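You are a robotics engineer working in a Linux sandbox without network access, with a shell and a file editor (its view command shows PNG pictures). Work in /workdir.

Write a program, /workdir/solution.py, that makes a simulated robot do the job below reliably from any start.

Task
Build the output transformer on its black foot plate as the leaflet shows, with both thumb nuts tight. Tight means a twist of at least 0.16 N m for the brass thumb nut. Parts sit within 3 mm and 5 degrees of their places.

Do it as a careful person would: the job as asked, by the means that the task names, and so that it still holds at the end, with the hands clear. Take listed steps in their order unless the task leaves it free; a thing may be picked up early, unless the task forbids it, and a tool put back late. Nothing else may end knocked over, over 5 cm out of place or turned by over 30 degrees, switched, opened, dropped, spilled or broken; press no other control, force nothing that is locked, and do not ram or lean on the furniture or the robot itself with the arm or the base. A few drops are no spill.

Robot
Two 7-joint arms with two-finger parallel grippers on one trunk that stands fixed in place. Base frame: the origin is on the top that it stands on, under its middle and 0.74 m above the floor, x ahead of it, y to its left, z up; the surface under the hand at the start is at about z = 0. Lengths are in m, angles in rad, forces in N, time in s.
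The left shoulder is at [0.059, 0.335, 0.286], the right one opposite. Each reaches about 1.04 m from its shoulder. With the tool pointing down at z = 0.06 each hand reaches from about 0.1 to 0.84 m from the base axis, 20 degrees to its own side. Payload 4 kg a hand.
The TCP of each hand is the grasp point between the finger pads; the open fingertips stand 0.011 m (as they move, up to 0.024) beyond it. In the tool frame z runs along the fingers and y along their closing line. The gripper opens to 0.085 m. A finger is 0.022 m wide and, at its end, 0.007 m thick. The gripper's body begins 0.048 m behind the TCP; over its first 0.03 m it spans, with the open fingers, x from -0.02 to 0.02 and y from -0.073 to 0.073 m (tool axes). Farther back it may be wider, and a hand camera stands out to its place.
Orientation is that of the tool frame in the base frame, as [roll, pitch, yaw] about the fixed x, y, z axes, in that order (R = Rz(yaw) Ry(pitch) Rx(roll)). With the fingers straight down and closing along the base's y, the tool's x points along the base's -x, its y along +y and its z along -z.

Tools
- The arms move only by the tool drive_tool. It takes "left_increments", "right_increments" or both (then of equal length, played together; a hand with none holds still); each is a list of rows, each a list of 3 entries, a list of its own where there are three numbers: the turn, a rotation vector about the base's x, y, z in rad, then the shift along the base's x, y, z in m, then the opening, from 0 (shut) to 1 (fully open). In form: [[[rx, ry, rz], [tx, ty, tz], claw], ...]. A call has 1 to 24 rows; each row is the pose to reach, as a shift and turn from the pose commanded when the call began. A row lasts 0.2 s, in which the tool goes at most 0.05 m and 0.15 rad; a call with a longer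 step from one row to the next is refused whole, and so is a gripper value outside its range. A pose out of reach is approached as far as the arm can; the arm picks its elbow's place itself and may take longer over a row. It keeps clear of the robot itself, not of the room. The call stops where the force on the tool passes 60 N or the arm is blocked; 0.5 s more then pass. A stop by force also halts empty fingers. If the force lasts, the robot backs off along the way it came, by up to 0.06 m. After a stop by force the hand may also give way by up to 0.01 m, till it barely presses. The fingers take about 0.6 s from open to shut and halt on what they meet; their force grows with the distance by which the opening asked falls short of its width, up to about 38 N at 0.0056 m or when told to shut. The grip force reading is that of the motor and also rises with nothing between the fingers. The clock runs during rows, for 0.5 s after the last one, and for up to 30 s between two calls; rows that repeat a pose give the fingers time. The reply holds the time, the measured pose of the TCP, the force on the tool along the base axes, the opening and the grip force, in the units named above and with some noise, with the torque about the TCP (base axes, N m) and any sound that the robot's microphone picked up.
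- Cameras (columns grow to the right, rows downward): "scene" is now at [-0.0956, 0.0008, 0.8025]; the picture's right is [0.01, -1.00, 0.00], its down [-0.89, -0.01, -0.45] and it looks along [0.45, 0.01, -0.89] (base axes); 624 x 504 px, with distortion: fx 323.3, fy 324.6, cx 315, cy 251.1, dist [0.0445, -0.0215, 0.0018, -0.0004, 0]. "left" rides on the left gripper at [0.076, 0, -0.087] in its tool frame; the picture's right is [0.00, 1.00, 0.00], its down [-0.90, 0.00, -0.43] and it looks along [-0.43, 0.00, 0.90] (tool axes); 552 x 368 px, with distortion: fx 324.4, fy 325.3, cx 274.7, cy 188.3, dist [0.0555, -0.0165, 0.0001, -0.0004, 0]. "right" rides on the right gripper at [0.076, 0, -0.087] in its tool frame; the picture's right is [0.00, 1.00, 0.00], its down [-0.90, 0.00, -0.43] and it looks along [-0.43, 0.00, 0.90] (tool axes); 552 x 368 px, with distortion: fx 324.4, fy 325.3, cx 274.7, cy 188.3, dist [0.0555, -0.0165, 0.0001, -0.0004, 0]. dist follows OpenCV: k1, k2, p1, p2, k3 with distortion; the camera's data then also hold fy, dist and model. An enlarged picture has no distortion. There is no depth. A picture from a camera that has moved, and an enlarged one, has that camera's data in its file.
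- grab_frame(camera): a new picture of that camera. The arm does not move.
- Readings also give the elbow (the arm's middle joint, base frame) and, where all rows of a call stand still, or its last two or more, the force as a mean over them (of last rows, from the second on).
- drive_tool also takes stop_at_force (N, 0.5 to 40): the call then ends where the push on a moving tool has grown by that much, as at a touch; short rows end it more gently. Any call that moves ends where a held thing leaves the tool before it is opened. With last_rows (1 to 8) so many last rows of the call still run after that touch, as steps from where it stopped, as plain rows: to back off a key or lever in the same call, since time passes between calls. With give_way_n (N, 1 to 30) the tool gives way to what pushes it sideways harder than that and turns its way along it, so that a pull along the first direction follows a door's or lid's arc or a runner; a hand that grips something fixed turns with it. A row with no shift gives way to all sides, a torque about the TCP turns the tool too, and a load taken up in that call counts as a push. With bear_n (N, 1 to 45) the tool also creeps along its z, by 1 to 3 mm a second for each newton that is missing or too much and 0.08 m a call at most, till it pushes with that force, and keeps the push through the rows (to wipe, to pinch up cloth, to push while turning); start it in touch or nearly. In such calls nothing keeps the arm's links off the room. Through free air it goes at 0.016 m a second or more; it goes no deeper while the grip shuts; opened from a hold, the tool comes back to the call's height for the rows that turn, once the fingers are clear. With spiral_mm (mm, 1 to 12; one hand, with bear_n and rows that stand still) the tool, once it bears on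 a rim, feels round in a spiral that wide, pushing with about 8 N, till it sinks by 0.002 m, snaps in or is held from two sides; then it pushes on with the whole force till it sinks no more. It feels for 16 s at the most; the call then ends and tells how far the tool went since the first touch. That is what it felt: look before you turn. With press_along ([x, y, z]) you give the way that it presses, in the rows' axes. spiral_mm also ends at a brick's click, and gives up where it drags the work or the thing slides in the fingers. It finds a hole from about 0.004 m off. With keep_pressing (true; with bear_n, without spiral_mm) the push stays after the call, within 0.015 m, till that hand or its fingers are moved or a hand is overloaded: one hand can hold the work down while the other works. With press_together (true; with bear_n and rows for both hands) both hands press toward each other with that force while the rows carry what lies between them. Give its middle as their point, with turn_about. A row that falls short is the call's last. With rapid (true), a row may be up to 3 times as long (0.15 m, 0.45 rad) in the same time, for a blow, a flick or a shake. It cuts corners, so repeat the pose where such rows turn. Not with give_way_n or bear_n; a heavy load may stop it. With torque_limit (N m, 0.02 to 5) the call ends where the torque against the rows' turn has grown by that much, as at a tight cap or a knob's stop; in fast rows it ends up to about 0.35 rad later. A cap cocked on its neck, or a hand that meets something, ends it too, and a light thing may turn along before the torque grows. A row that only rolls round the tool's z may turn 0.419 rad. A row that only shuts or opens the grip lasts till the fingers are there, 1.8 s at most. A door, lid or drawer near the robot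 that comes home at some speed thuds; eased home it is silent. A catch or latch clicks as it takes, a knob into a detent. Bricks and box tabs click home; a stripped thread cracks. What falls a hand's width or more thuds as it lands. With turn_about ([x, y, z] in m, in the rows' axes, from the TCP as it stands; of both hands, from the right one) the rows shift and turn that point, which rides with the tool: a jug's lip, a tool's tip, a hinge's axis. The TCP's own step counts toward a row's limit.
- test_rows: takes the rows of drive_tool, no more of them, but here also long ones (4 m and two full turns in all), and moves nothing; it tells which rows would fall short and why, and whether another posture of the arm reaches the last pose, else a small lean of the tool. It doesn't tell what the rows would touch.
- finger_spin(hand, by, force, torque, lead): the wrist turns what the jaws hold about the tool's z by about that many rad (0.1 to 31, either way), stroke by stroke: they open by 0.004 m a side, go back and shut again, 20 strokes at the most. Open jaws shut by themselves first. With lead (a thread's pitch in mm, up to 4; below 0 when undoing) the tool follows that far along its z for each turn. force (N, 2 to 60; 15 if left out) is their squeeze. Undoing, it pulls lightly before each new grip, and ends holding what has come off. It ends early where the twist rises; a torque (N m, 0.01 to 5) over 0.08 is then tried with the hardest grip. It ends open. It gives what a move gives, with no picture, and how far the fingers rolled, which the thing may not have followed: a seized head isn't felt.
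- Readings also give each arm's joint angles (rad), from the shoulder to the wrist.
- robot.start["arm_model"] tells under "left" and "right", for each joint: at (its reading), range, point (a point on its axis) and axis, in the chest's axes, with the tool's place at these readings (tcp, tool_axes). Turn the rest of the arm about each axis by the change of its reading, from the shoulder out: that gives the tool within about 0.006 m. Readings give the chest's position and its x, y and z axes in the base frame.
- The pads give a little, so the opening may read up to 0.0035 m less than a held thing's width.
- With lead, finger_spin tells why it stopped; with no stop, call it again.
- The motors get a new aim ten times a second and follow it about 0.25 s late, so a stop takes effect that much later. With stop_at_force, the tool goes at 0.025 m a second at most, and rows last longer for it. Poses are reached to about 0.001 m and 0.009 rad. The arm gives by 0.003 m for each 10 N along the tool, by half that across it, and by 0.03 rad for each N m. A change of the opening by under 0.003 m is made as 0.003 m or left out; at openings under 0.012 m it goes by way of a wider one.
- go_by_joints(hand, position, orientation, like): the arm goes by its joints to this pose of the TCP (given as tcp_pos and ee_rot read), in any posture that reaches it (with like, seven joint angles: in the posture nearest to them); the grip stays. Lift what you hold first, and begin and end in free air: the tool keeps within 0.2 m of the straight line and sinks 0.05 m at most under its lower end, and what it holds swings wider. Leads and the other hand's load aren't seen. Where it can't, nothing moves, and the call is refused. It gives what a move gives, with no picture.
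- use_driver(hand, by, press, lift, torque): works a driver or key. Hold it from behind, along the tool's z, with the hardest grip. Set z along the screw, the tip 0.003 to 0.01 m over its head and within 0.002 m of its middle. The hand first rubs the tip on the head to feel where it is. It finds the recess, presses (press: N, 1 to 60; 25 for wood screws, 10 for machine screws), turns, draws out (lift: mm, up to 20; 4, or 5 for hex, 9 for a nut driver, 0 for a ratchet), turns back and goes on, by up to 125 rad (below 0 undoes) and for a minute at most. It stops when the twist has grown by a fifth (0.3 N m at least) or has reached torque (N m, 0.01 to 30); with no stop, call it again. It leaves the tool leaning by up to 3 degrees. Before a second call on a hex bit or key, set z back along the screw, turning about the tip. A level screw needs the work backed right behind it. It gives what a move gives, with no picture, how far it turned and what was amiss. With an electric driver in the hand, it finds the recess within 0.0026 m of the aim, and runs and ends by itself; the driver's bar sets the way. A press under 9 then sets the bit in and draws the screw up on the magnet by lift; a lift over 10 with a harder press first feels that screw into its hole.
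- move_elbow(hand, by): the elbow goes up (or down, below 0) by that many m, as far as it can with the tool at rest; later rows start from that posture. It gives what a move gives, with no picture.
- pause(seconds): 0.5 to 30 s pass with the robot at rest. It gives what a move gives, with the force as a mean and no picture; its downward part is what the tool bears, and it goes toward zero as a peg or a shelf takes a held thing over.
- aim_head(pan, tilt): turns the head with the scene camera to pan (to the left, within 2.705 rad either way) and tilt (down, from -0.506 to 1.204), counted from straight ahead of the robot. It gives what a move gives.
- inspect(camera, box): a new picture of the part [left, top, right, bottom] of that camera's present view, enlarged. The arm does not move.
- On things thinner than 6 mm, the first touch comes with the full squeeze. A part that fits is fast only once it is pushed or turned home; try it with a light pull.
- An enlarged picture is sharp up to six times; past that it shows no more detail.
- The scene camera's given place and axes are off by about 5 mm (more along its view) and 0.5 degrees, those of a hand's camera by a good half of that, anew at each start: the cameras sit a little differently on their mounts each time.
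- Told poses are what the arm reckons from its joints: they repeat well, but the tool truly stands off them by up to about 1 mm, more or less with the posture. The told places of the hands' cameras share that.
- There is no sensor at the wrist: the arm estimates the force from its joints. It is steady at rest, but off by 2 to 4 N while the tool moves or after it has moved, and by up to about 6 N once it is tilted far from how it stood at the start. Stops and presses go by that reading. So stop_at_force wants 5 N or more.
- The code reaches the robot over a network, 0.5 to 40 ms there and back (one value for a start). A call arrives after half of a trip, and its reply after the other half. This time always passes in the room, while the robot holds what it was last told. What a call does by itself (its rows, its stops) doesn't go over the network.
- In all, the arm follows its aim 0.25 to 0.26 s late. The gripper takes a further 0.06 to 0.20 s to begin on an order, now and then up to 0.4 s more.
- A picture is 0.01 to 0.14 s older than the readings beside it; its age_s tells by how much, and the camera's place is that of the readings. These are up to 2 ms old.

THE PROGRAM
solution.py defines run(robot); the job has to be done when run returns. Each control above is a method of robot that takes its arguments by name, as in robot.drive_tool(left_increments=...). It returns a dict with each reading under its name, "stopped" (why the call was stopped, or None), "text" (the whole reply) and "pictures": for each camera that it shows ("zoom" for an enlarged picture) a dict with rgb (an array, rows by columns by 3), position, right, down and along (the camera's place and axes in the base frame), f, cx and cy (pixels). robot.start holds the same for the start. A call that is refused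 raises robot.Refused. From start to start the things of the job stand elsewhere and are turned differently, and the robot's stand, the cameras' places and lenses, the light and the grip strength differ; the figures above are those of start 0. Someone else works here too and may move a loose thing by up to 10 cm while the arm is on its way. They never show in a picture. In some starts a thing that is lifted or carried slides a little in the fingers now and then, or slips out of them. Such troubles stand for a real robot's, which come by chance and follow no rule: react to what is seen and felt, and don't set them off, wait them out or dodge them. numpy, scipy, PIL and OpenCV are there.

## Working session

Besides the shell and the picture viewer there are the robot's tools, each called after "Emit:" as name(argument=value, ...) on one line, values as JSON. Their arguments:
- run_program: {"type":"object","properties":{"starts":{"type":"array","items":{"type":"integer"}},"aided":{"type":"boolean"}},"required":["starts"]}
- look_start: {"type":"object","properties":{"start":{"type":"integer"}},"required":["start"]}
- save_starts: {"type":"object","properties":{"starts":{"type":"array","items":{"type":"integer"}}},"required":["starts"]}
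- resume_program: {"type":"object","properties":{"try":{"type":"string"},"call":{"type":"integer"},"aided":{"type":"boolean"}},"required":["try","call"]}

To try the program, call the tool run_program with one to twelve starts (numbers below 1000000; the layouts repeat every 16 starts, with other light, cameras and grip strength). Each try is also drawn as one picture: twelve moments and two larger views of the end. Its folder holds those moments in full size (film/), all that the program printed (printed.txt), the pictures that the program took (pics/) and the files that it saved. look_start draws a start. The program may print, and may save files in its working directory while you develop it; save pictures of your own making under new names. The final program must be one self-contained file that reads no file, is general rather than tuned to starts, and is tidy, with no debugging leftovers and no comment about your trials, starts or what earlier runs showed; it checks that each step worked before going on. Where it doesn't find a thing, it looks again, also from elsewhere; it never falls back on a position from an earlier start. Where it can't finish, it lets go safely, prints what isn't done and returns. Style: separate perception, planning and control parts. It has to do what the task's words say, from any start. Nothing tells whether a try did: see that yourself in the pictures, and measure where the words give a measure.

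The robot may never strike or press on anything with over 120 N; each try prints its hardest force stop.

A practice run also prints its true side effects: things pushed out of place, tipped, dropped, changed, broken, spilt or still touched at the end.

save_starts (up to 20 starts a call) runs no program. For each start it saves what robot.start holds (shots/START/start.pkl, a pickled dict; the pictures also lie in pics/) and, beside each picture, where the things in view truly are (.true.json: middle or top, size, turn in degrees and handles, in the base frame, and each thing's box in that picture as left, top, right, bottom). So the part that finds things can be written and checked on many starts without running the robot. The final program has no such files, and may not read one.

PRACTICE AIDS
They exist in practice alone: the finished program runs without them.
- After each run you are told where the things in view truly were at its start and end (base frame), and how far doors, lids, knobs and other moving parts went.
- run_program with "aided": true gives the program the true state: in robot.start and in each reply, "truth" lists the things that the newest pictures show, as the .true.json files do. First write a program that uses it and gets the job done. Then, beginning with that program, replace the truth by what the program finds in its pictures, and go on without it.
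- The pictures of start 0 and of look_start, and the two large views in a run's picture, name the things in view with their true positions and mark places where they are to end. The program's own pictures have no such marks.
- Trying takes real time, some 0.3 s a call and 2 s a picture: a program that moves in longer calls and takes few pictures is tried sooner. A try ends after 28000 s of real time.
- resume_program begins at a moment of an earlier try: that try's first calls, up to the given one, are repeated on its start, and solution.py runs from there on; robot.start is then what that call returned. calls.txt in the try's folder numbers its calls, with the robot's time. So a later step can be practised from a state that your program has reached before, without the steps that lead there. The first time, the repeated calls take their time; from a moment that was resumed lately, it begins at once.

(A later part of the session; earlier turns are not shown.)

Emit:
run_program(starts=[40,41,42,43,44,45,46,47,48,49,52,55])

```text
start 40: the program ran to its end; ended at 2255 s after 914 calls; force stops 0; side effects: none; picture: runs/041_start40/film.png
truly, at the start (base frame, m): three-legged core middle [0.219, 0.433, 0.037], turned -149.0 degrees; insulating washer middle [0.225, -0.067, 0.024], turned -90.0 degrees; insulating washer middle [0.31, -0.067, 0.024], turned -90.0 degrees; yellow coil middle [0.459, 0.477, 0.012], turned -92.0 degrees; insulating washer middle [0.395, -0.067, 0.024], turned -90.0 degrees; red coil middle [0.343, 0.547, 0.006], turned 64.0 degrees; core bar middle [0.463, 0.329, 0.011], turned -90.0 degrees; steel clamp middle [0.385, 0.285, 0.022], turned -90.0 degrees; ceramic spacer middle [0.38, -0.126, 0.007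], turned -180.0 degrees; ceramic spacer middle [0.457, 0.163, 0.008], turned -84.0 degrees; brown terminal board middle [0.385, 0.105, 0.028], turned -90.0 degrees; brass thumb nut middle [0.219, 0.083, 0.016], turned -122.0 degrees; brass thumb nut middle [0.342, 0.269, 0.016], turned 79.0 degrees; power supply leaflet middle [0.528, 0.795, 0.133], turned -90.0 degrees; steel thumb nut middle [0.195, 0.733, 0.119], turned -90.0 degrees; transformer leaflet middle [0.586, 0.189, 0.133], turned -91.0 degrees
truly, at the end (base frame, m): three-legged core middle [0.249, 0.194, 0.043], turned 89.0 degrees; yellow coil middle [0.249, 0.194, 0.05], turned -91.0 degrees; red coil middle [0.25, 0.193, 0.064], turned -91.0 degrees; core bar middle [0.251, 0.194, 0.078], turned -91.0 degrees; steel clamp middle [0.25, 0.195, 0.084], turned -91.0 degrees; ceramic spacer middle [0.249, 0.137, 0.097], turned -86.0 degrees; brown terminal board middle [0.249, 0.195, 0.109], turned -90.0 degrees; brass thumb nut middle [0.249, 0.136, 0.116], turned -9.0 degrees; brass thumb nut middle [0.25, 0.252, 0.115], turned 23.0 degrees
Setback: the core bar isn't where it was seen
Setback: the core bar doesn't sit right
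Setback: the spacer doesn't go home
The transformer is built and both thumb nuts are tight.
sim 2255 s, real 2827 s

start 41: the program ran to its end; ended at 2251 s after 976 calls; force stops 0; side effects: none; picture: runs/041_start41/film.png
truly, at the start (base frame, m): three-legged core middle [0.295, 0.323, 0.037], turned 72.0 degrees; insulating washer middle [0.275, -0.117, 0.024], turned -90.0 degrees; red coil middle [0.341, 0.499, 0.006], turned 142.0 degrees; insulating washer middle [0.36, -0.117, 0.024], turned -90.0 degrees; yellow coil middle [0.376, 0.269, 0.015], turned 177.0 degrees; insulating washer middle [0.445, -0.117, 0.024], turned -90.0 degrees; red coil middle [0.472, 0.434, 0.015], turned 95.0 degrees; core bar middle [0.227, 0.42, 0.016], turned -154.0 degrees; steel clamp middle [0.435, 0.235, 0.022], turned -90.0 degrees; ceramic spacer middle [0.47, -0.051, 0.017], turned -85.0 degrees; brown terminal board middle [0.435, 0.055, 0.028], turned -90.0 degrees; brass thumb nut middle [0.073, 0.088, 0.007], turned 17.0 degrees; brass thumb nut middle [0.176, 0.036, 0.007], turned -41.0 degrees; power supply leaflet middle [0.579, 0.745, 0.133], turned -90.0 degrees; transformer kit board middle [0.36, 0.145, 0.012], turned -90.0 degrees; black foot plate middle [0.3, 0.145, 0.063], turned -90.0 degrees
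truly, at the end (base frame, m): three-legged core middle [0.3, 0.145, 0.043], turned 90.0 degrees; red coil middle [0.3, 0.145, 0.064], turned 89.0 degrees; yellow coil middle [0.3, 0.145, 0.05], turned 89.0 degrees; red coil middle [0.301, 0.144, 0.037], turned 90.0 degrees; steel clamp middle [0.299, 0.146, 0.084], turned -91.0 degrees; ceramic spacer middle [0.299, 0.087, 0.097], turned -130.0 degrees; brown terminal board middle [0.3, 0.146, 0.109], turned -91.0 degrees; brass thumb nut middle [0.299, 0.087, 0.116], turned -37.0 degrees; brass thumb nut middle [0.301, 0.203, 0.115], turned -110.0 degrees
Setback: the right arm stopped short: stopped in row 4 (right hand): the held thing left the tool; the command
Setback: the jaws didn't close on the thumb nut
Setback: the jaws didn't close on the thumb nut
Setback: the jaws didn't close on the thumb nut
Setback: the jaws didn't close on the thumb nut
Setback: the left arm stopped short: stopped in row 5 (left hand): the held thing left the tool; the commanded
The transformer is built and both thumb nuts are tight.
sim 2251 s, real 2614 s

start 42: the program ran to its end; ended at 2099 s after 869 calls; force stops 0; side effects: none; picture: runs/041_start42/film.png
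truly, at the start (base frame, m): three-legged core middle [0.253, 0.334, 0.037], turned -36.0 degrees; insulating washer middle [0.225, -0.067, 0.024], turned -90.0 degrees; red coil middle [-0.005, 0.42, 0.006], turned 19.0 degrees; insulating washer middle [0.31, -0.067, 0.024], turned -90.0 degrees; yellow coil middle [0.16, 0.29, 0.013], turned -32.0 degrees; insulating washer middle [0.395, -0.067, 0.024], turned -90.0 degrees; red coil middle [0.395, 0.461, 0.015], turned -90.0 degrees; core bar middle [0.367, 0.554, 0.007], turned -151.0 degrees; steel clamp middle [0.385, 0.285, 0.022], turned -90.0 degrees; ceramic spacer middle [0.445, -0.058, 0.017], turned 0.0 degrees; ceramic spacer middle [0.178, 0.076, 0.017], turned -117.0 degrees; brown terminal board middle [0.385, 0.105, 0.028], turned -90.0 degrees; brass thumb nut middle [0.32, 0.042, 0.016], turned -70.0 degrees; brass thumb nut middle [0.1, -0.032, 0.007], turned 122.0 degrees; transformer leaflet middle [0.583, 0.171, 0.133], turned -94.0 degrees; transformer kit board middle [0.31, 0.195, 0.012], turned -90.0 degrees
truly, at the end (base frame, m): three-legged core middle [0.25, 0.195, 0.043], turned -90.0 degrees; red coil middle [0.249, 0.195, 0.064], turned -90.0 degrees; yellow coil middle [0.249, 0.195, 0.05], turned -90.0 degrees; red coil middle [0.249, 0.195, 0.037], turned -90.0 degrees; core bar middle [0.251, 0.195, 0.078], turned 89.0 degrees; steel clamp middle [0.25, 0.196, 0.084], turned -91.0 degrees; brown terminal board middle [0.25, 0.196, 0.109], turned 90.0 degrees; brass thumb nut middle [0.251, 0.253, 0.115], turned -168.0 degrees; brass thumb nut middle [0.249, 0.137, 0.116], turned -122.0 degrees
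Setback: the red coil isn't where it was seen
The transformer is built and both thumb nuts are tight.
sim 2099 s, real 2553 s

start 43: the program ran to its end; ended at 1944 s after 795 calls; force stops 0; side effects: none; picture: runs/041_start43/film.png
truly, at the start (base frame, m): three-legged core middle [0.561, 0.3, 0.028], turned -111.0 degrees; insulating washer middle [0.275, -0.267, 0.024], turned -90.0 degrees; red coil middle [0.14, 0.07, 0.006], turned 115.0 degrees; insulating washer middle [0.36, -0.267, 0.024], turned -90.0 degrees; yellow coil middle [0.245, 0.155, 0.015], turned -6.0 degrees; insulating washer middle [0.445, -0.267, 0.024], turned -90.0 degrees; red coil middle [0.468, 0.239, 0.015], turned -95.0 degrees; core bar middle [0.425, 0.324, 0.007], turned 1.0 degrees; steel clamp middle [0.435, 0.085, 0.022], turned -90.0 degrees; ceramic spacer middle [0.326, -0.189, 0.017], turned 117.0 degrees; ceramic spacer middle [0.23, -0.014, 0.017], turned -81.0 degrees; brown terminal board middle [0.435, -0.095, 0.028], turned -90.0 degrees; brass thumb nut middle [0.354, -0.113, 0.016], turned 146.0 degrees; brass thumb nut middle [0.509, -0.218, 0.009], turned 70.0 degrees; transformer leaflet middle [0.635, -0.005, 0.133], turned -90.0 degrees; black foot plate middle [0.3, -0.005, 0.063], turned -90.0 degrees
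truly, at the end (base frame, m): three-legged core middle [0.3, -0.005, 0.043], turned -91.0 degrees; red coil middle [0.299, -0.004, 0.037], turned 89.0 degrees; yellow coil middle [0.3, -0.005, 0.05], turned -91.0 degrees; red coil middle [0.3, -0.005, 0.064], turned -91.0 degrees; core bar middle [0.3, -0.006, 0.078], turned -91.0 degrees; steel clamp middle [0.3, -0.005, 0.084], turned -91.0 degrees; brown terminal board middle [0.3, -0.006, 0.109], turned -91.0 degrees; brass thumb nut middle [0.301, 0.053, 0.116], turned -71.0 degrees; brass thumb nut middle [0.299, -0.063, 0.115], turned 99.0 degrees
The transformer is built and both thumb nuts are tight.
sim 1944 s, real 2278 s

start 44: the program did not end by itself; ended at 80 s after 45 calls; force stops 0; side effects: none; picture: runs/041_start44/film.png
truly, at the start (base frame, m): three-legged core middle [0.208, 0.37, 0.037], turned 89.0 degrees; insulating washer middle [0.225, -0.067, 0.024], turned -90.0 degrees; red coil middle [0.467, 0.505, 0.011], turned -20.0 degrees; insulating washer middle [0.31, -0.067, 0.024], turned -90.0 degrees; yellow coil middle [0.348, 0.527, 0.011], turned 34.0 degrees; insulating washer middle [0.395, -0.067, 0.024], turned -90.0 degrees; red coil middle [0.421, 0.403, 0.015], turned -96.0 degrees; core bar middle [0.3, 0.355, 0.016], turned -90.0 degrees; steel clamp middle [0.385, 0.285, 0.022], turned -90.0 degrees; ceramic spacer middle [0.337, 0.006, 0.017], turned 162.0 degrees; ceramic spacer middle [0.392, -0.007, 0.017], turned -155.0 degrees; brown terminal board middle [0.385, 0.105, 0.028], turned -90.0 degrees; brass thumb nut middle [0.465, 0.074, 0.007], turned -5.0 degrees; brass thumb nut middle [0.179, 0.294, 0.016], turned -9.0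 degrees; power supply leaflet middle [0.529, 0.795, 0.133], turned -90.0 degrees; transformer leaflet middle [0.585, 0.195, 0.133], turned -90.0 degrees
truly, at the end (base frame, m): three-legged core middle [0.208, 0.37, 0.037], turned 89.0 degrees; insulating washer middle [0.225, -0.067, 0.024], turned -90.0 degrees; red coil middle [0.467, 0.505, 0.011], turned -20.0 degrees; insulating washer middle [0.31, -0.067, 0.024], turned -90.0 degrees; yellow coil middle [0.348, 0.527, 0.011], turned 34.0 degrees; insulating washer middle [0.395, -0.067, 0.024], turned -90.0 degrees; red coil middle [0.421, 0.403, 0.015], turned -96.0 degrees; core bar middle [0.3, 0.355, 0.016], turned -90.0 degrees; steel clamp middle [0.385, 0.285, 0.022], turned -90.0 degrees; ceramic spacer middle [0.337, 0.006, 0.017], turned 162.0 degrees; ceramic spacer middle [0.392, -0.007, 0.017], turned -155.0 degrees; brown terminal board middle [0.385, 0.105, 0.028], turned -90.0 degrees; brass thumb nut middle [0.465, 0.074, 0.007], turned -5.0 degrees; brass thumb nut middle [0.179, 0.294, 0.016], turned -9.0 degrees

start 45: the program did not end by itself; ended at 59 s after 42 calls; force stops 0; side effects: none; picture: runs/041_start45/film.png
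truly, at the start (base frame, m): three-legged core middle [0.324, 0.177, 0.037], turned 100.0 degrees; insulating washer middle [0.275, -0.267, 0.024], turned -90.0 degrees; red coil middle [0.355, 0.318, 0.012], turned -165.0 degrees; insulating washer middle [0.36, -0.267, 0.024], turned -90.0 degrees; yellow coil middle [0.155, 0.241, 0.006], turned 124.0 degrees; insulating washer middle [0.445, -0.267, 0.024], turned -90.0 degrees; red coil middle [0.527, 0.318, 0.006], turned 12.0 degrees; core bar middle [0.208, -0.061, 0.013], turned 118.0 degrees; steel clamp middle [0.435, 0.085, 0.022], turned -90.0 degrees; ceramic spacer middle [0.331, -0.355, 0.008], turned -91.0 degrees; ceramic spacer middle [0.176, 0.122, 0.008], turned -14.0 degrees; brown terminal board middle [0.435, -0.095, 0.028], turned -90.0 degrees; brass thumb nut middle [0.18, -0.225, 0.007], turned 84.0 degrees; brass thumb nut middle [0.23, -0.178, 0.016], turned -156.0 degrees; transformer leaflet middle [0.621, 0.042, 0.133], turned -89.0 degrees; transformer kit board middle [0.36, -0.005, 0.012], turned -90.0 degrees
truly, at the end (base frame, m): three-legged core middle [0.324, 0.177, 0.037], turned 100.0 degrees; insulating washer middle [0.275, -0.267, 0.024], turned -90.0 degrees; red coil middle [0.355, 0.318, 0.012], turned -165.0 degrees; insulating washer middle [0.36, -0.267, 0.024], turned -90.0 degrees; yellow coil middle [0.155, 0.241, 0.006], turned 124.0 degrees; insulating washer middle [0.445, -0.267, 0.024], turned -90.0 degrees; red coil middle [0.527, 0.318, 0.006], turned 12.0 degrees; core bar middle [0.208, -0.061, 0.013], turned 118.0 degrees; steel clamp middle [0.435, 0.085, 0.022], turned -90.0 degrees; ceramic spacer middle [0.331, -0.355, 0.008], turned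 -91.0 degrees; brown terminal board middle [0.435, -0.095, 0.028], turned -90.0 degrees; brass thumb nut middle [0.18, -0.225, 0.007], turned 84.0 degrees; brass thumb nut middle [0.23, -0.178, 0.016], turned -156.0 degrees

start 46: the program ran to its end; ended at 1899 s after 816 calls; force stops 0; side effects: none; picture: runs/041_start46/film.png
truly, at the start (base frame, m): three-legged core middle [0.577, 0.284, 0.028], turned -86.0 degrees; insulating washer middle [0.275, -0.267, 0.024], turned -90.0 degrees; red coil middle [0.412, 0.351, 0.006], turned -22.0 degrees; insulating washer middle [0.36, -0.267, 0.024], turned -90.0 degrees; yellow coil middle [0.082, 0.177, 0.006], turned 138.0 degrees; insulating washer middle [0.445, -0.267, 0.024], turned -90.0 degrees; red coil middle [0.42, 0.235, 0.015], turned -22.0 degrees; core bar middle [0.195, 0.112, 0.012], turned -54.0 degrees; steel clamp middle [0.435, 0.085, 0.022], turned -90.0 degrees; ceramic spacer middle [0.223, -0.142, 0.017], turned 144.0 degrees; ceramic spacer middle [0.512, -0.144, 0.008], turned -101.0 degrees; brown terminal board middle [0.435, -0.095, 0.028], turned -90.0 degrees; brass thumb nut middle [0.232, -0.051, 0.016], turned 103.0 degrees; brass thumb nut middle [0.508, -0.199, 0.011], turned -19.0 degrees; bulged capacitor middle [0.25, 0.41, 0.035], turned -90.0 degrees; small plywood block middle [0.25, 0.41, 0.009], turned -90.0 degrees
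truly, at the end (base frame, m): three-legged core middle [0.3, -0.006, 0.043], turned -91.0 degrees; red coil middle [0.3, -0.005, 0.064], turned -91.0 degrees; yellow coil middle [0.301, -0.006, 0.05], turned 89.0 degrees; red coil middle [0.3, -0.006, 0.037], turned -91.0 degrees; steel clamp middle [0.301, -0.005, 0.084], turned -91.0 degrees; ceramic spacer middle [0.3, -0.063, 0.097], turned -103.0 degrees; brown terminal board middle [0.3, -0.005, 0.109], turned -91.0 degrees; brass thumb nut middle [0.301, 0.053, 0.116], turned -171.0 degrees; brass thumb nut middle [0.299, -0.063, 0.116], turned -4.0 degrees
The transformer is built and both thumb nuts are tight.
sim 1899 s, real 2288 s

start 47: the program ran to its end; ended at 2246 s after 953 calls; force stops 0; side effects: none; picture: runs/041_start47/film.png
truly, at the start (base frame, m): three-legged core middle [0.247, 0.311, 0.037], turned 58.0 degrees; insulating washer middle [0.275, -0.117, 0.024], turned -90.0 degrees; red coil middle [0.547, 0.481, 0.006], turned 146.0 degrees; insulating washer middle [0.36, -0.117, 0.024], turned -90.0 degrees; yellow coil middle [0.268, 0.423, 0.015], turned 165.0 degrees; insulating washer middle [0.445, -0.117, 0.024], turned -90.0 degrees; red coil middle [0.328, 0.333, 0.015], turned -174.0 degrees; core bar middle [0.372, 0.5, 0.007], turned -56.0 degrees; steel clamp middle [0.435, 0.235, 0.022], turned -90.0 degrees; ceramic spacer middle [0.34, -0.061, 0.017], turned 124.0 degrees; ceramic spacer middle [0.252, 0.248, 0.017], turned 71.0 degrees; brown terminal board middle [0.435, 0.055, 0.028], turned -90.0 degrees; brass thumb nut middle [0.323, -0.202, 0.007], turned -9.0 degrees; brass thumb nut middle [0.361, 0.218, 0.016], turned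 96.0 degrees; transformer leaflet middle [0.626, 0.162, 0.133], turned -91.0 degrees; steel thumb nut middle [0.245, 0.683, 0.119], turned -90.0 degrees
truly, at the end (base frame, m): three-legged core middle [0.3, 0.145, 0.043], turned 90.0 degrees; red coil middle [0.3, 0.145, 0.064], turned 90.0 degrees; yellow coil middle [0.3, 0.146, 0.05], turned 90.0 degrees; red coil middle [0.3, 0.145, 0.037], turned 90.0 degrees; core bar middle [0.299, 0.145, 0.078], turned -90.0 degrees; steel clamp middle [0.299, 0.146, 0.084], turned -90.0 degrees; brown terminal board middle [0.299, 0.146, 0.109], turned -89.0 degrees; brass thumb nut middle [0.299, 0.087, 0.116], turned 42.0 degrees; brass thumb nut middle [0.299, 0.203, 0.115], turned -55.0 degrees
Setback: the left arm stopped short: stopped in row 1 (left hand): the held thing left the tool; the commanded
Setback: the right arm stopped short: stopped in row 5 (right hand): the held thing left the tool; the command
Setback: the right arm stopped short: stopped in row 5 (right hand): the held thing left the tool; the command
Setback: the thumb nut isn't where it was seen
The transformer is built and both thumb nuts are tight.
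sim 2246 s, real 2699 s

start 48: the program ran to its end; ended at 1949 s after 807 calls; force stops 0; side effects: none; picture: runs/041_start48/film.png
truly, at the start (base frame, m): three-legged core middle [0.301, 0.184, 0.037], turned 155.0 degrees; insulating washer middle [0.225, -0.317, 0.024], turned -90.0 degrees; red coil middle [0.531, 0.235, 0.006], turned -120.0 degrees; insulating washer middle [0.31, -0.317, 0.024], turned -90.0 degrees; yellow coil middle [0.054, 0.202, 0.006], turned 60.0 degrees; insulating washer middle [0.395, -0.317, 0.024], turned -90.0 degrees; red coil middle [0.317, 0.263, 0.013], turned 103.0 degrees; core bar middle [0.162, -0.055, 0.014], turned 52.0 degrees; steel clamp middle [0.385, 0.035, 0.022], turned -90.0 degrees; ceramic spacer middle [0.336, 0.036, 0.017], turned -176.0 degrees; ceramic spacer middle [0.263, 0.045, 0.017], turned 64.0 degrees; brown terminal board middle [0.385, -0.145, 0.028], turned -90.0 degrees; brass thumb nut middle [0.154, -0.154, 0.007], turned 141.0 degrees; brass thumb nut middle [0.337, -0.173, 0.016], turned -123.0 degrees; transformer leaflet middle [0.581, -0.075, 0.133], turned -92.0 degrees; bulged capacitor middle [0.2, 0.36, 0.035], turned -90.0 degrees
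truly, at the end (base frame, m): three-legged core middle [0.25, -0.054, 0.043], turned 89.0 degrees; red coil middle [0.25, -0.055, 0.064], turned -91.0 degrees; yellow coil middle [0.25, -0.055, 0.05], turned 89.0 degrees; red coil middle [0.251, -0.054, 0.037], turned -91.0 degrees; steel clamp middle [0.25, -0.055, 0.084], turned -90.0 degrees; ceramic spacer middle [0.249, -0.112, 0.097], turned 154.0 degrees; brown terminal board middle [0.25, -0.054, 0.109], turned -91.0 degrees; brass thumb nut middle [0.251, 0.004, 0.116], turned 72.0 degrees; brass thumb nut middle [0.249, -0.112, 0.115], turned 100.0 degrees
Setback: the right arm stopped short: stopped in row 4 (right hand): the held thing left the tool; the command
The transformer is built and both thumb nuts are tight.
sim 1949 s, real 2407 s

start 49: the program ran to its end; ended at 1936 s after 815 calls; force stops 0; side effects: none; picture: runs/041_start49/film.png
truly, at the start (base frame, m): three-legged core middle [0.249, 0.181, 0.037], turned 142.0 degrees; insulating washer middle [0.275, -0.267, 0.024], turned -90.0 degrees; red coil middle [0.344, 0.349, 0.006], turned -16.0 degrees; insulating washer middle [0.36, -0.267, 0.024], turned -90.0 degrees; yellow coil middle [0.352, 0.151, 0.015], turned 9.0 degrees; insulating washer middle [0.445, -0.267, 0.024], turned -90.0 degrees; red coil middle [0.472, 0.212, 0.015], turned -168.0 degrees; core bar middle [0.105, 0.197, 0.007], turned 49.0 degrees; steel clamp middle [0.435, 0.085, 0.022], turned -90.0 degrees; ceramic spacer middle [0.312, -0.36, 0.008], turned -15.0 degrees; ceramic spacer middle [0.245, -0.16, 0.017], turned 47.0 degrees; brown terminal board middle [0.435, -0.095, 0.028], turned -90.0 degrees; brass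 thumb nut middle [0.291, -0.126, 0.016], turned 12.0 degrees; brass thumb nut middle [0.212, 0.069, 0.011], turned -160.0 degrees; transformer leaflet middle [0.624, 0.03, 0.133], turned -90.0 degrees; transformer kit board middle [0.36, -0.005, 0.012], turned -90.0 degrees
truly, at the end (base frame, m): three-legged core middle [0.3, -0.005, 0.043], turned 89.0 degrees; red coil middle [0.299, -0.005, 0.064], turned -91.0 degrees; yellow coil middle [0.3, -0.005, 0.05], turned -91.0 degrees; red coil middle [0.3, -0.004, 0.037], turned 89.0 degrees; steel clamp middle [0.3, -0.004, 0.084], turned -91.0 degrees; ceramic spacer middle [0.299, -0.062, 0.097], turned 88.0 degrees; brown terminal board middle [0.3, -0.005, 0.109], turned -90.0 degrees; brass thumb nut middle [0.299, -0.063, 0.116], turned 113.0 degrees; brass thumb nut middle [0.301, 0.053, 0.115], turned 97.0 degrees
Setback: the clamp doesn't go home
The transformer is built and both thumb nuts are tight.
sim 1936 s, real 2340 s

start 52: the program ran to its end; ended at 1932 s after 827 calls; force stops 0; side effects: none; picture: runs/041_start52/film.png
truly, at the start (base frame, m): three-legged core middle [0.226, 0.21, 0.037], turned 109.0 degrees; insulating washer middle [0.275, -0.067, 0.024], turned -90.0 degrees; insulating washer middle [0.36, -0.067, 0.024], turned -90.0 degrees; yellow coil middle [0.333, 0.5, 0.015], turned -73.0 degrees; insulating washer middle [0.445, -0.067, 0.024], turned -90.0 degrees; red coil middle [0.266, 0.343, 0.015], turned -28.0 degrees; core bar middle [0.47, 0.523, 0.007], turned 5.0 degrees; steel clamp middle [0.435, 0.285, 0.022], turned -90.0 degrees; ceramic spacer middle [0.481, -0.158, 0.008], turned 138.0 degrees; ceramic spacer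 middle [0.15, -0.046, 0.008], turned 140.0 degrees; brown terminal board middle [0.435, 0.105, 0.028], turned -90.0 degrees; brass thumb nut middle [0.425, -0.006, 0.016], turned -78.0 degrees; brass thumb nut middle [0.376, -0.009, 0.016], turned -5.0 degrees; transformer leaflet middle [0.621, 0.223, 0.133], turned -91.0 degrees; yellow duster middle [0.295, -0.256, 0.018], its own corners [[0.342, -0.23, 0.001], [0.383, -0.307, 0.012], [0.207, -0.263, 0.001], [0.188, -0.183, 0.002]], 24% lying open; transformer kit board middle [0.36, 0.195, 0.012], turned -90.0 degrees
truly, at the end (base frame, m): three-legged core middle [0.299, 0.195, 0.043], turned 90.0 degrees; red coil middle [0.298, 0.194, 0.064], turned 90.0 degrees; yellow coil middle [0.298, 0.194, 0.05], turned -90.0 degrees; red coil middle [0.299, 0.195, 0.037], turned -90.0 degrees; core bar middle [0.299, 0.195, 0.078], turned -90.0 degrees; steel clamp middle [0.299, 0.196, 0.084], turned -90.0 degrees; ceramic spacer middle [0.299, 0.137, 0.097], turned 94.0 degrees; brown terminal board middle [0.299, 0.195, 0.109], turned -90.0 degrees; brass thumb nut middle [0.299, 0.137, 0.115], turned -81.0 degrees; brass thumb nut middle [0.299, 0.253, 0.116], turned 117.0 degrees
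Setback: the core bar doesn't sit right
Setback: the jaws didn't close on the spacer
Setback: the spacer isn't where it was seen
The transformer is built and both thumb nuts are tight.
sim 1932 s, real 2388 s

start 55: the simulator could not run this start; take another
```

```bash
cd /workdir && cat src/30_vision.py
```

```text
# ======================================================================================
# Perception: fitting a model's edges to pictures
# ======================================================================================

BINS = 8     # directions into which edges are sorted for a search
GLARE = 150  # how bright the weakest channel of a clipped pixel is when its colour is lost


def camera_pose(picture):
    axes = np.column_stack([picture["right"], picture["down"], picture["along"]])
    return pose(picture["position"], Rotation.from_matrix(axes).as_matrix())


def hidden_from(eye, points, blockers):
    """Which of the points lie behind one of the blockers, each a shape with its pose."""
    hidden = np.zeros(len(points), bool)
    rays = points - eye
    for shape, T in blockers:
        share = np.clip(rays @ (T[:3, 3] - eye) / (rays * rays).sum(axis=1), 0, 1)
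        near = ~hidden & (np.linalg.norm(eye + share[:, None] * rays - T[:3, 3], axis=1) < shape.reach)
        if near.any():
            back = inverse(T)
            hidden[near] = shape.hides(apply(back, points[near]), apply(back, eye))
    return hidden


class View:
    """A picture without distortion, its camera, and the known things that can hide others in it."""

    def __init__(self, picture, correction=np.eye(4), blockers=()):
        rgb = np.asarray(picture["rgb"], np.float32)
        self.f, self.centre = picture["f"], np.array([picture["cx"], picture["cy"]])
        self.size = np.array(rgb.shape[1::-1])
        if picture.get("dist") is not None:
            wanted = np.array([[self.f, 0, self.centre[0]], [0, self.f, self.centre[1]], [0, 0, 1]])
            given = wanted.copy()
            given[1, 1] = picture["fy"]
            maps = cv2.initUndistortRectifyMap(given, np.array(picture["dist"]), None, wanted,
                                               tuple(self.size.tolist()), cv2.CV_32FC1)
            rgb = cv2.remap(rgb, *maps, cv2.INTER_CUBIC, borderMode=cv2.BORDER_REPLICATE)
        self.rgb = rgb
        self.gain = 150 / max(np.percentile(rgb[::4, ::4].mean(axis=2), 75), 40)
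        self.told = camera_pose(picture)
        self.camera = self.told @ correction
        self.blockers, self.slop = list(blockers), 0.2 * MM
        self.cache, self.unexplained = {}, np.ones(rgb.shape[:2], np.float32)

    @property
    def eye(self):
        return self.camera[:3, 3]

    def relative_to(self, T):
        """The same picture, with all places reckoned in the frame T."""
        view, back = copy.copy(self), inverse(T)
        view.camera, view.blockers = back @ self.camera, [(shape, back @ P) for shape, P in self.blockers]
        return view

    def without(self, known):
        """The same picture, with known things taken as hiding others and left out of searches."""
        view = copy.copy(self)
        view.blockers, view.cache, view.unexplained = self.blockers + list(known), {}, self.unexplained.copy()
        for shape, T in view.blockers:
            for solid in (solid for solid in shape.solids if solid.outlined):
                rim = solid.rim(3 * MM)
                points = apply(T, np.vstack([rim[0] + 2 * MM * rim[1] + s * solid.half[2] * EZ for s in SIDES]))
                if self.depth(points).min() > 0.02:
                    cv2.fillConvexPoly(view.unexplained, cv2.convexHull(self.project(points).astype(np.int32)), 0)
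        return view

    def project(self, points):
        c = (np.asarray(points) - self.eye) @ self.camera[:3, :3]
        return c[..., :2] / np.maximum(c[..., 2:], 0.01) * self.f + self.centre

    def depth(self, points):
        return np.maximum((np.asarray(points) - self.eye) @ self.camera[:3, 2], 0.01)

    def scale(self, point):
        """Pixels per metre at that point."""
        return self.f / float(self.depth(point))

    def on_plane(self, pixels, z):
        pixels = np.asarray(pixels, float)
        rays = np.concatenate([(pixels - self.centre) / self.f, np.ones_like(pixels[..., :1])], axis=-1)
        rays = rays @ self.camera[:3, :3].T
        toward = math.copysign(1, z - self.eye[2])
        return self.eye + rays * abs(z - self.eye[2]) / np.maximum(toward * rays[..., 2:], 0.05)

    def frames(self, pixels, margin=2):
        return ((pixels >= margin) & (pixels <= self.size - 1 - margin)).all(axis=-1)

    def blocked(self, points):
        return hidden_from(self.eye, points, self.blockers)

    def smoothed(self, sigma):
        level = max(0, round(2 * math.log2(sigma / 0.8)))
        if level not in self.cache:
            self.cache[level] = cv2.GaussianBlur(self.rgb * np.float32(self.gain), (0, 0), 0.8 * 2 ** (level / 2))
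        return self.cache[level]

    def colours(self, points):
        pixels = self.project(points)
        pixels = np.round(pixels[self.frames(pixels)]).astype(int)
        return self.rgb[pixels[:, 1], pixels[:, 0]]

    def shrunk(self, cell):
        """The picture in cells of about that many pixels."""
        key = ("shrunk", max(0, round(3 * math.log2(cell))))
        if key not in self.cache:
            size = np.maximum(np.round(self.size / 2 ** (key[1] / 3)).astype(int), 8)
            self.cache[key] = cv2.resize(self.smoothed(0.8), tuple(size.tolist()), interpolation=cv2.INTER_AREA)
        return self.cache[key]

    def edge_maps(self, cell, faintest):
        """For cells of about that many pixels: how well an edge of each direction is borne out."""
        small = self.shrunk(cell)
        key = ("edges", small.shape, faintest)
        if key not in self.cache:
            gx, gy = (cv2.Sobel(small, cv2.CV_32F, *order) / 8 for order in ((1, 0), (0, 1)))
            c, s = (gx * gx - gy * gy).sum(axis=2), 2 * (gx * gy).sum(axis=2)
            energy = np.hypot(c, s) + 1e-6
            strength = energy / (energy + max(faintest, 12 * np.median(energy)))
            strength *= cv2.resize(self.unexplained, small.shape[1::-1], interpolation=cv2.INTER_AREA)
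            maps = []
            for k in range(BINS):
                agree = (1 + (c * math.cos(2 * math.pi * k / BINS) + s * math.sin(2 * math.pi * k / BINS)) / energy) / 2
                maps.append(cv2.GaussianBlur((strength * agree ** 6).astype(np.float32), (0, 0), 0.9))
            self.cache[key] = np.array(maps) - 0.5 * np.mean(maps, axis=0)
        return self.cache[key]

    def colour_map(self, cell, colour):
        """For cells of about that many pixels: how like the colour each is. Glare tells nothing."""
        small = self.shrunk(cell)
        key = ("colour", small.shape, colour)
        if key not in self.cache:
            likeness = np.where(glaring(small / self.gain), 0.7, 1 / (1 + stray(small, colour) ** 6))
            self.cache[key] = likeness.astype(np.float32)
        return self.cache[key]


def glaring(rgb):
    return (rgb.max(axis=-1) > 245) & (rgb.min(axis=-1) > GLARE)


def stray(rgb, colour):
    """How far pixels are from a colour, in units of what the light can make of it."""
    red, green, blue = np.moveaxis(np.log(np.maximum(rgb, 1)), -1, 0)
    return np.hypot(red - green - colour[0], green - blue - colour[1]) / colour[2]


def outline(view, shape, T, use_blockers=True):
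    """The edge points of a shape that a view shows: in the base frame, as pixels, and their normals."""
    points, tangents = shape.edges_seen_from(apply(inverse(T), view.eye))
    points, tangents = apply(T, points), tangents @ T[:3, :3].T
    pixels = view.project(points)
    along = view.project(points + 0.1 * MM * tangents) - pixels
    keep = np.linalg.norm(along, axis=1) > 0.25 * 0.1 * MM * view.f / view.depth(points)
    if use_blockers:
        keep &= view.frames(pixels, 3)
        keep[keep] = ~view.blocked(points[keep])
    along = unit(along[keep])
    return points[keep], pixels[keep], np.column_stack([-along[:, 1], along[:, 0]])


def nearest_edges(view, pixels, normals, reach, grain):
    """How far along each normal (pixels) the likeliest edge of the picture lies; nan where there is none."""
    spacing = max(0.5, reach / 10, grain)
    image = view.smoothed(max(0.8, spacing))
    count = math.ceil(reach / spacing)
    steps = np.arange(-count - 2, count + 3) * spacing
    along = np.column_stack([normals[:, 1], -normals[:, 0]]) * max(1.5, 2 * spacing)
    lines = []
    for side in (-1, 0, 1):
        at = (pixels[:, None] + side * along[:, None] + steps[:, None] * normals[:, None]).astype(np.float32)
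        lines.append(cv2.remap(image, at[..., 0], at[..., 1], cv2.INTER_CUBIC, borderMode=cv2.BORDER_REPLICATE))
    profile = sum(lines) / 3
    slope = np.linalg.norm(profile[:, 2:] - profile[:, :-2], axis=2)
    across = np.linalg.norm(lines[2] - lines[0], axis=2)[:, 2:-2] * spacing / max(1.5, 2 * spacing)
    before, here, after = slope[:, :-2], slope[:, 1:-1], slope[:, 2:]
    floor = 3.0 * max(1.0, math.sqrt(spacing / 0.5))
    peaks = (here >= before) & (here > after) & (here > floor) & (here > 2 * across)
    merit = peaks * here / (here + 4 * floor) * np.exp(-(steps[2:-2] / reach) ** 2)
    rows, best = np.arange(len(pixels)), merit.argmax(axis=1)
    a, b, c = before[rows, best], here[rows, best], after[rows, best]
    offsets = steps[2:-2][best] + 0.5 * spacing * (a - c) / np.minimum(a - 2 * b + c, -1e-6)
    return np.where(merit[rows, best] > 0, offsets, np.nan)


def claimed_by_another(pixels, normals, offsets, gap):
    """Which of the edges found lie nearer to another edge of the model than to their own."""
    found = pixels + np.nan_to_num(offsets)[:, None] * normals
    along = np.column_stack([normals[:, 1], -normals[:, 0]])
    off = np.abs(found @ normals.T - (pixels * normals).sum(axis=1))
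    beside = np.abs(found @ along.T - (pixels * along).sum(axis=1)) < gap
    rival = beside & (np.abs(normals @ normals.T) > 0.95) & (off < 0.7 * np.abs(offsets)[:, None] - 0.3)
    return rival.any(axis=1)


class Fit:
    """A pose that was found, the share of the model's edges (its ends above all) that bear it out, and how sure it is."""

    def __init__(self, T, quality, information):
        self.T, self.quality, self.information, self.merit = T, quality, information, None


def spread(shift, lift, tip, spin):
    """Standard deviations of a pose: level shift, height, tilt and heading."""
    return np.array([shift, shift, lift, tip, tip, spin])


def refine(shape, T, views, sigma, reach=2.5 * MM, finest=0.4 * MM):
    """Draw the shape's edges on to those of the pictures, near the pose T. Each camera may be a little off."""
    expected, slips = T, np.zeros((len(views), 3))
    rounds = max(2, math.ceil(math.log(reach / finest) / math.log(1.45)))
    weights = np.diag(np.r_[sigma, np.repeat([view.slop for view in views], 3)] ** -2.0)
    step = np.zeros(len(weights))
    for now in [*np.geomspace(reach, finest, rounds), finest, finest]:
        step *= 0.15 / max(0.15, norm(step[3:6]))
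        T, slips = nudged(T, step[:6]), slips + step[6:].reshape(-1, 3)
        terms = [edge_terms(view, shape, shifted(T, slip), now) for view, slip in zip(views, slips)]
        J, errors, limits, noise = [np.concatenate(column) for column in zip(*terms)]
        owners = np.repeat(np.eye(len(views)), [len(term[0]) for term in terms], axis=0)
        J = np.hstack([J, (owners[:, :, None] * J[:, None, :3]).reshape(len(J), slips.size)])
        errors = np.nan_to_num(errors, nan=1.0)
        pull, step = weights @ np.r_[difference(expected, T), -slips.ravel()], np.zeros(len(weights))
        for _ in range(4):
            trust = np.maximum(1 - ((errors - J @ step) / limits) ** 2, 0) ** 2
            weighted = J.T * trust / noise ** 2
            information = weighted @ J
            step = np.linalg.solve(information + weights, weighted @ errors + pull)
    borne_out = np.abs(errors) < 0.6 * limits
    quality, ends = borne_out.sum() / max(len(J), 1), np.abs(J[:, :3] @ T[:3, 0]) > 0.6
    if ends.sum() > 15:
        quality = min(quality, borne_out[ends].mean() + 0.35)
    return Fit(T, float(quality), information[:6, :6])


def edge_terms(view, shape, T, reach):
    """For each edge point in view: its motion with the pose, its error, the error's limit and its noise (m)."""
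    points, pixels, normals = outline(view, shape, T)
    if not len(points):
        return np.zeros((0, 6)), np.zeros(0), np.zeros(0), np.zeros(0)
    scale = view.f / view.depth(points)
    typical = float(np.median(scale))
    limit = max(reach * typical, 1.5 * shape.grain * typical, 1.3)
    offsets = nearest_edges(view, pixels, normals, limit, shape.grain * typical)
    offsets[claimed_by_another(pixels, normals, offsets, 0.55 * shape.step * typical)] = np.nan
    slant = (normals * (pixels - view.centre)).sum(axis=1) / view.f
    motion = np.column_stack([normals, -slant]) @ view.camera[:3, :3].T
    J = np.hstack([motion, np.cross(points - T[:3, 3], motion)])
    noise = math.hypot(0.2 / typical, 0.04 * MM) * math.sqrt(max(len(points), 20) / 10)
    return J, offsets / scale, limit / scale, np.full(len(points), noise)


def search(view, shape, guesses, reach, cell, keep=4, colour=None, apart=0.0):
    """Slide each guessed pose over the picture, level and up to `reach` far; the best few that lie apart, with scores.

    Given a colour, the shape must be filled with it, and its edges must be borne out both along and across.
    """
    scale = view.scale(guesses[0][:3, 3])
    maps = view.edge_maps(cell * scale, min(150.0, 20 * (cell / MM) ** 2))
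    if colour:
        maps = np.concatenate([maps, view.colour_map(cell * scale, colour)[None]])
    shrink = maps.shape[:0:-1] / view.size
    radius = math.ceil(reach * scale * shrink[0])
    maps = np.pad(maps, ((0, 0), (2 * radius, 2 * radius), (2 * radius, 2 * radius)))
    windows = np.lib.stride_tricks.sliding_window_view(maps, (2 * radius + 1,) * 2, axis=(1, 2))

    def mean_under(pixels, layers, most):
        thin = slice(None, None, 1 + len(pixels) // most)
        cells = np.round((pixels[thin] + 0.5) * shrink - 0.5).astype(int) + radius
        near = ((cells >= 0) & (cells < windows.shape[2:0:-1])).all(axis=1)
        return windows[layers[thin][near], cells[near, 1], cells[near, 0]].sum(axis=0) / math.sqrt(max(1, near.sum() * len(near)))

    found = []
    for T in guesses:
        _, pixels, normals = outline(view, shape, T, use_blockers=False)
        angles = np.arctan2(normals[:, 1], normals[:, 0])
        layers = np.round(angles / math.pi * BINS).astype(int) % BINS
        if colour:
            lengthwise = np.cos(2 * angles - np.angle(np.exp(2j * angles).sum())) > 0
            along, across = (np.maximum(mean_under(pixels[which], layers[which], 70), 0) for which in (lengthwise, ~lengthwise))
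            filled = mean_under(view.project(apply(T, shape.inside)), np.full(len(shape.inside), BINS), 23)
            scores = np.sqrt(along * across) * np.minimum(filled / 0.65, 1)
        else:
            scores = mean_under(pixels, layers, 150)
        row, column = np.unravel_index(scores.argmax(), scores.shape)
        pixel = view.project(T[:3, 3]) + (np.array([column, row]) - radius) / shrink
        if scores[row, column] > 0:
            found.append((float(scores[row, column]), pose(view.on_plane(pixel, T[2, 3]), T[:3, :3])))
    best = []
    for score, T in sorted(found, key=lambda item: -item[0]):
        if len(best) < keep and all(norm(difference(T, other) * np.repeat([1, shape.reach], 3)) > apart for _, other in best):
            best.append((score, T))
    return best


def candidates(shape, guesses, views, sigma, reach, cell=1.0 * MM, keep=4, finest=0.4 * MM, colour=None):
    """The fits that a search from these guesses in the first view leads to."""
    leads = search(views[0], shape, guesses, reach, cell, keep, colour, 2.5 * cell) if guesses else []
    return [refine(shape, T, views, sigma, 2.5 * cell, finest) for _, T in leads]


def locate(*arguments, **options):
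    """The best of the candidates, or None."""
    return max(candidates(*arguments, **options), key=lambda fit: fit.quality, default=None)


def calibrate(sightings):
    """A hand camera's true place on its mount, from fits of the foot plate seen from several sides."""
    slop = np.diag(spread(0.25 * MM, 0.25 * MM, 0.001, 0.001) ** 2)
    whiten = [np.linalg.cholesky(np.linalg.inv(np.linalg.inv(fit.information + np.eye(6)) + slop)).T
              for _, fit in sightings]
    level = on_table(sightings[0][1].T)

    def misfit(x):
        correction, foot = pose(x[:3], rot(x[3:6])), nudged(level, x[6:])
        errors = [w @ difference(view.told @ correction @ inverse(view.camera) @ fit.T, foot)
                  for w, (view, fit) in zip(whiten, sightings)]
        return np.concatenate(errors + [x[:6] / spread(4 * MM, 7 * MM, 0.008, 0.008),
                                        x[6:] / spread(1, 0.7 * MM, 0.001, 1)])

    x = least_squares(misfit, np.zeros(12), x_scale=MM, loss="soft_l1", f_scale=2).x
    return pose(x[:3], rot(x[3:6])), nudged(level, x[6:])
```

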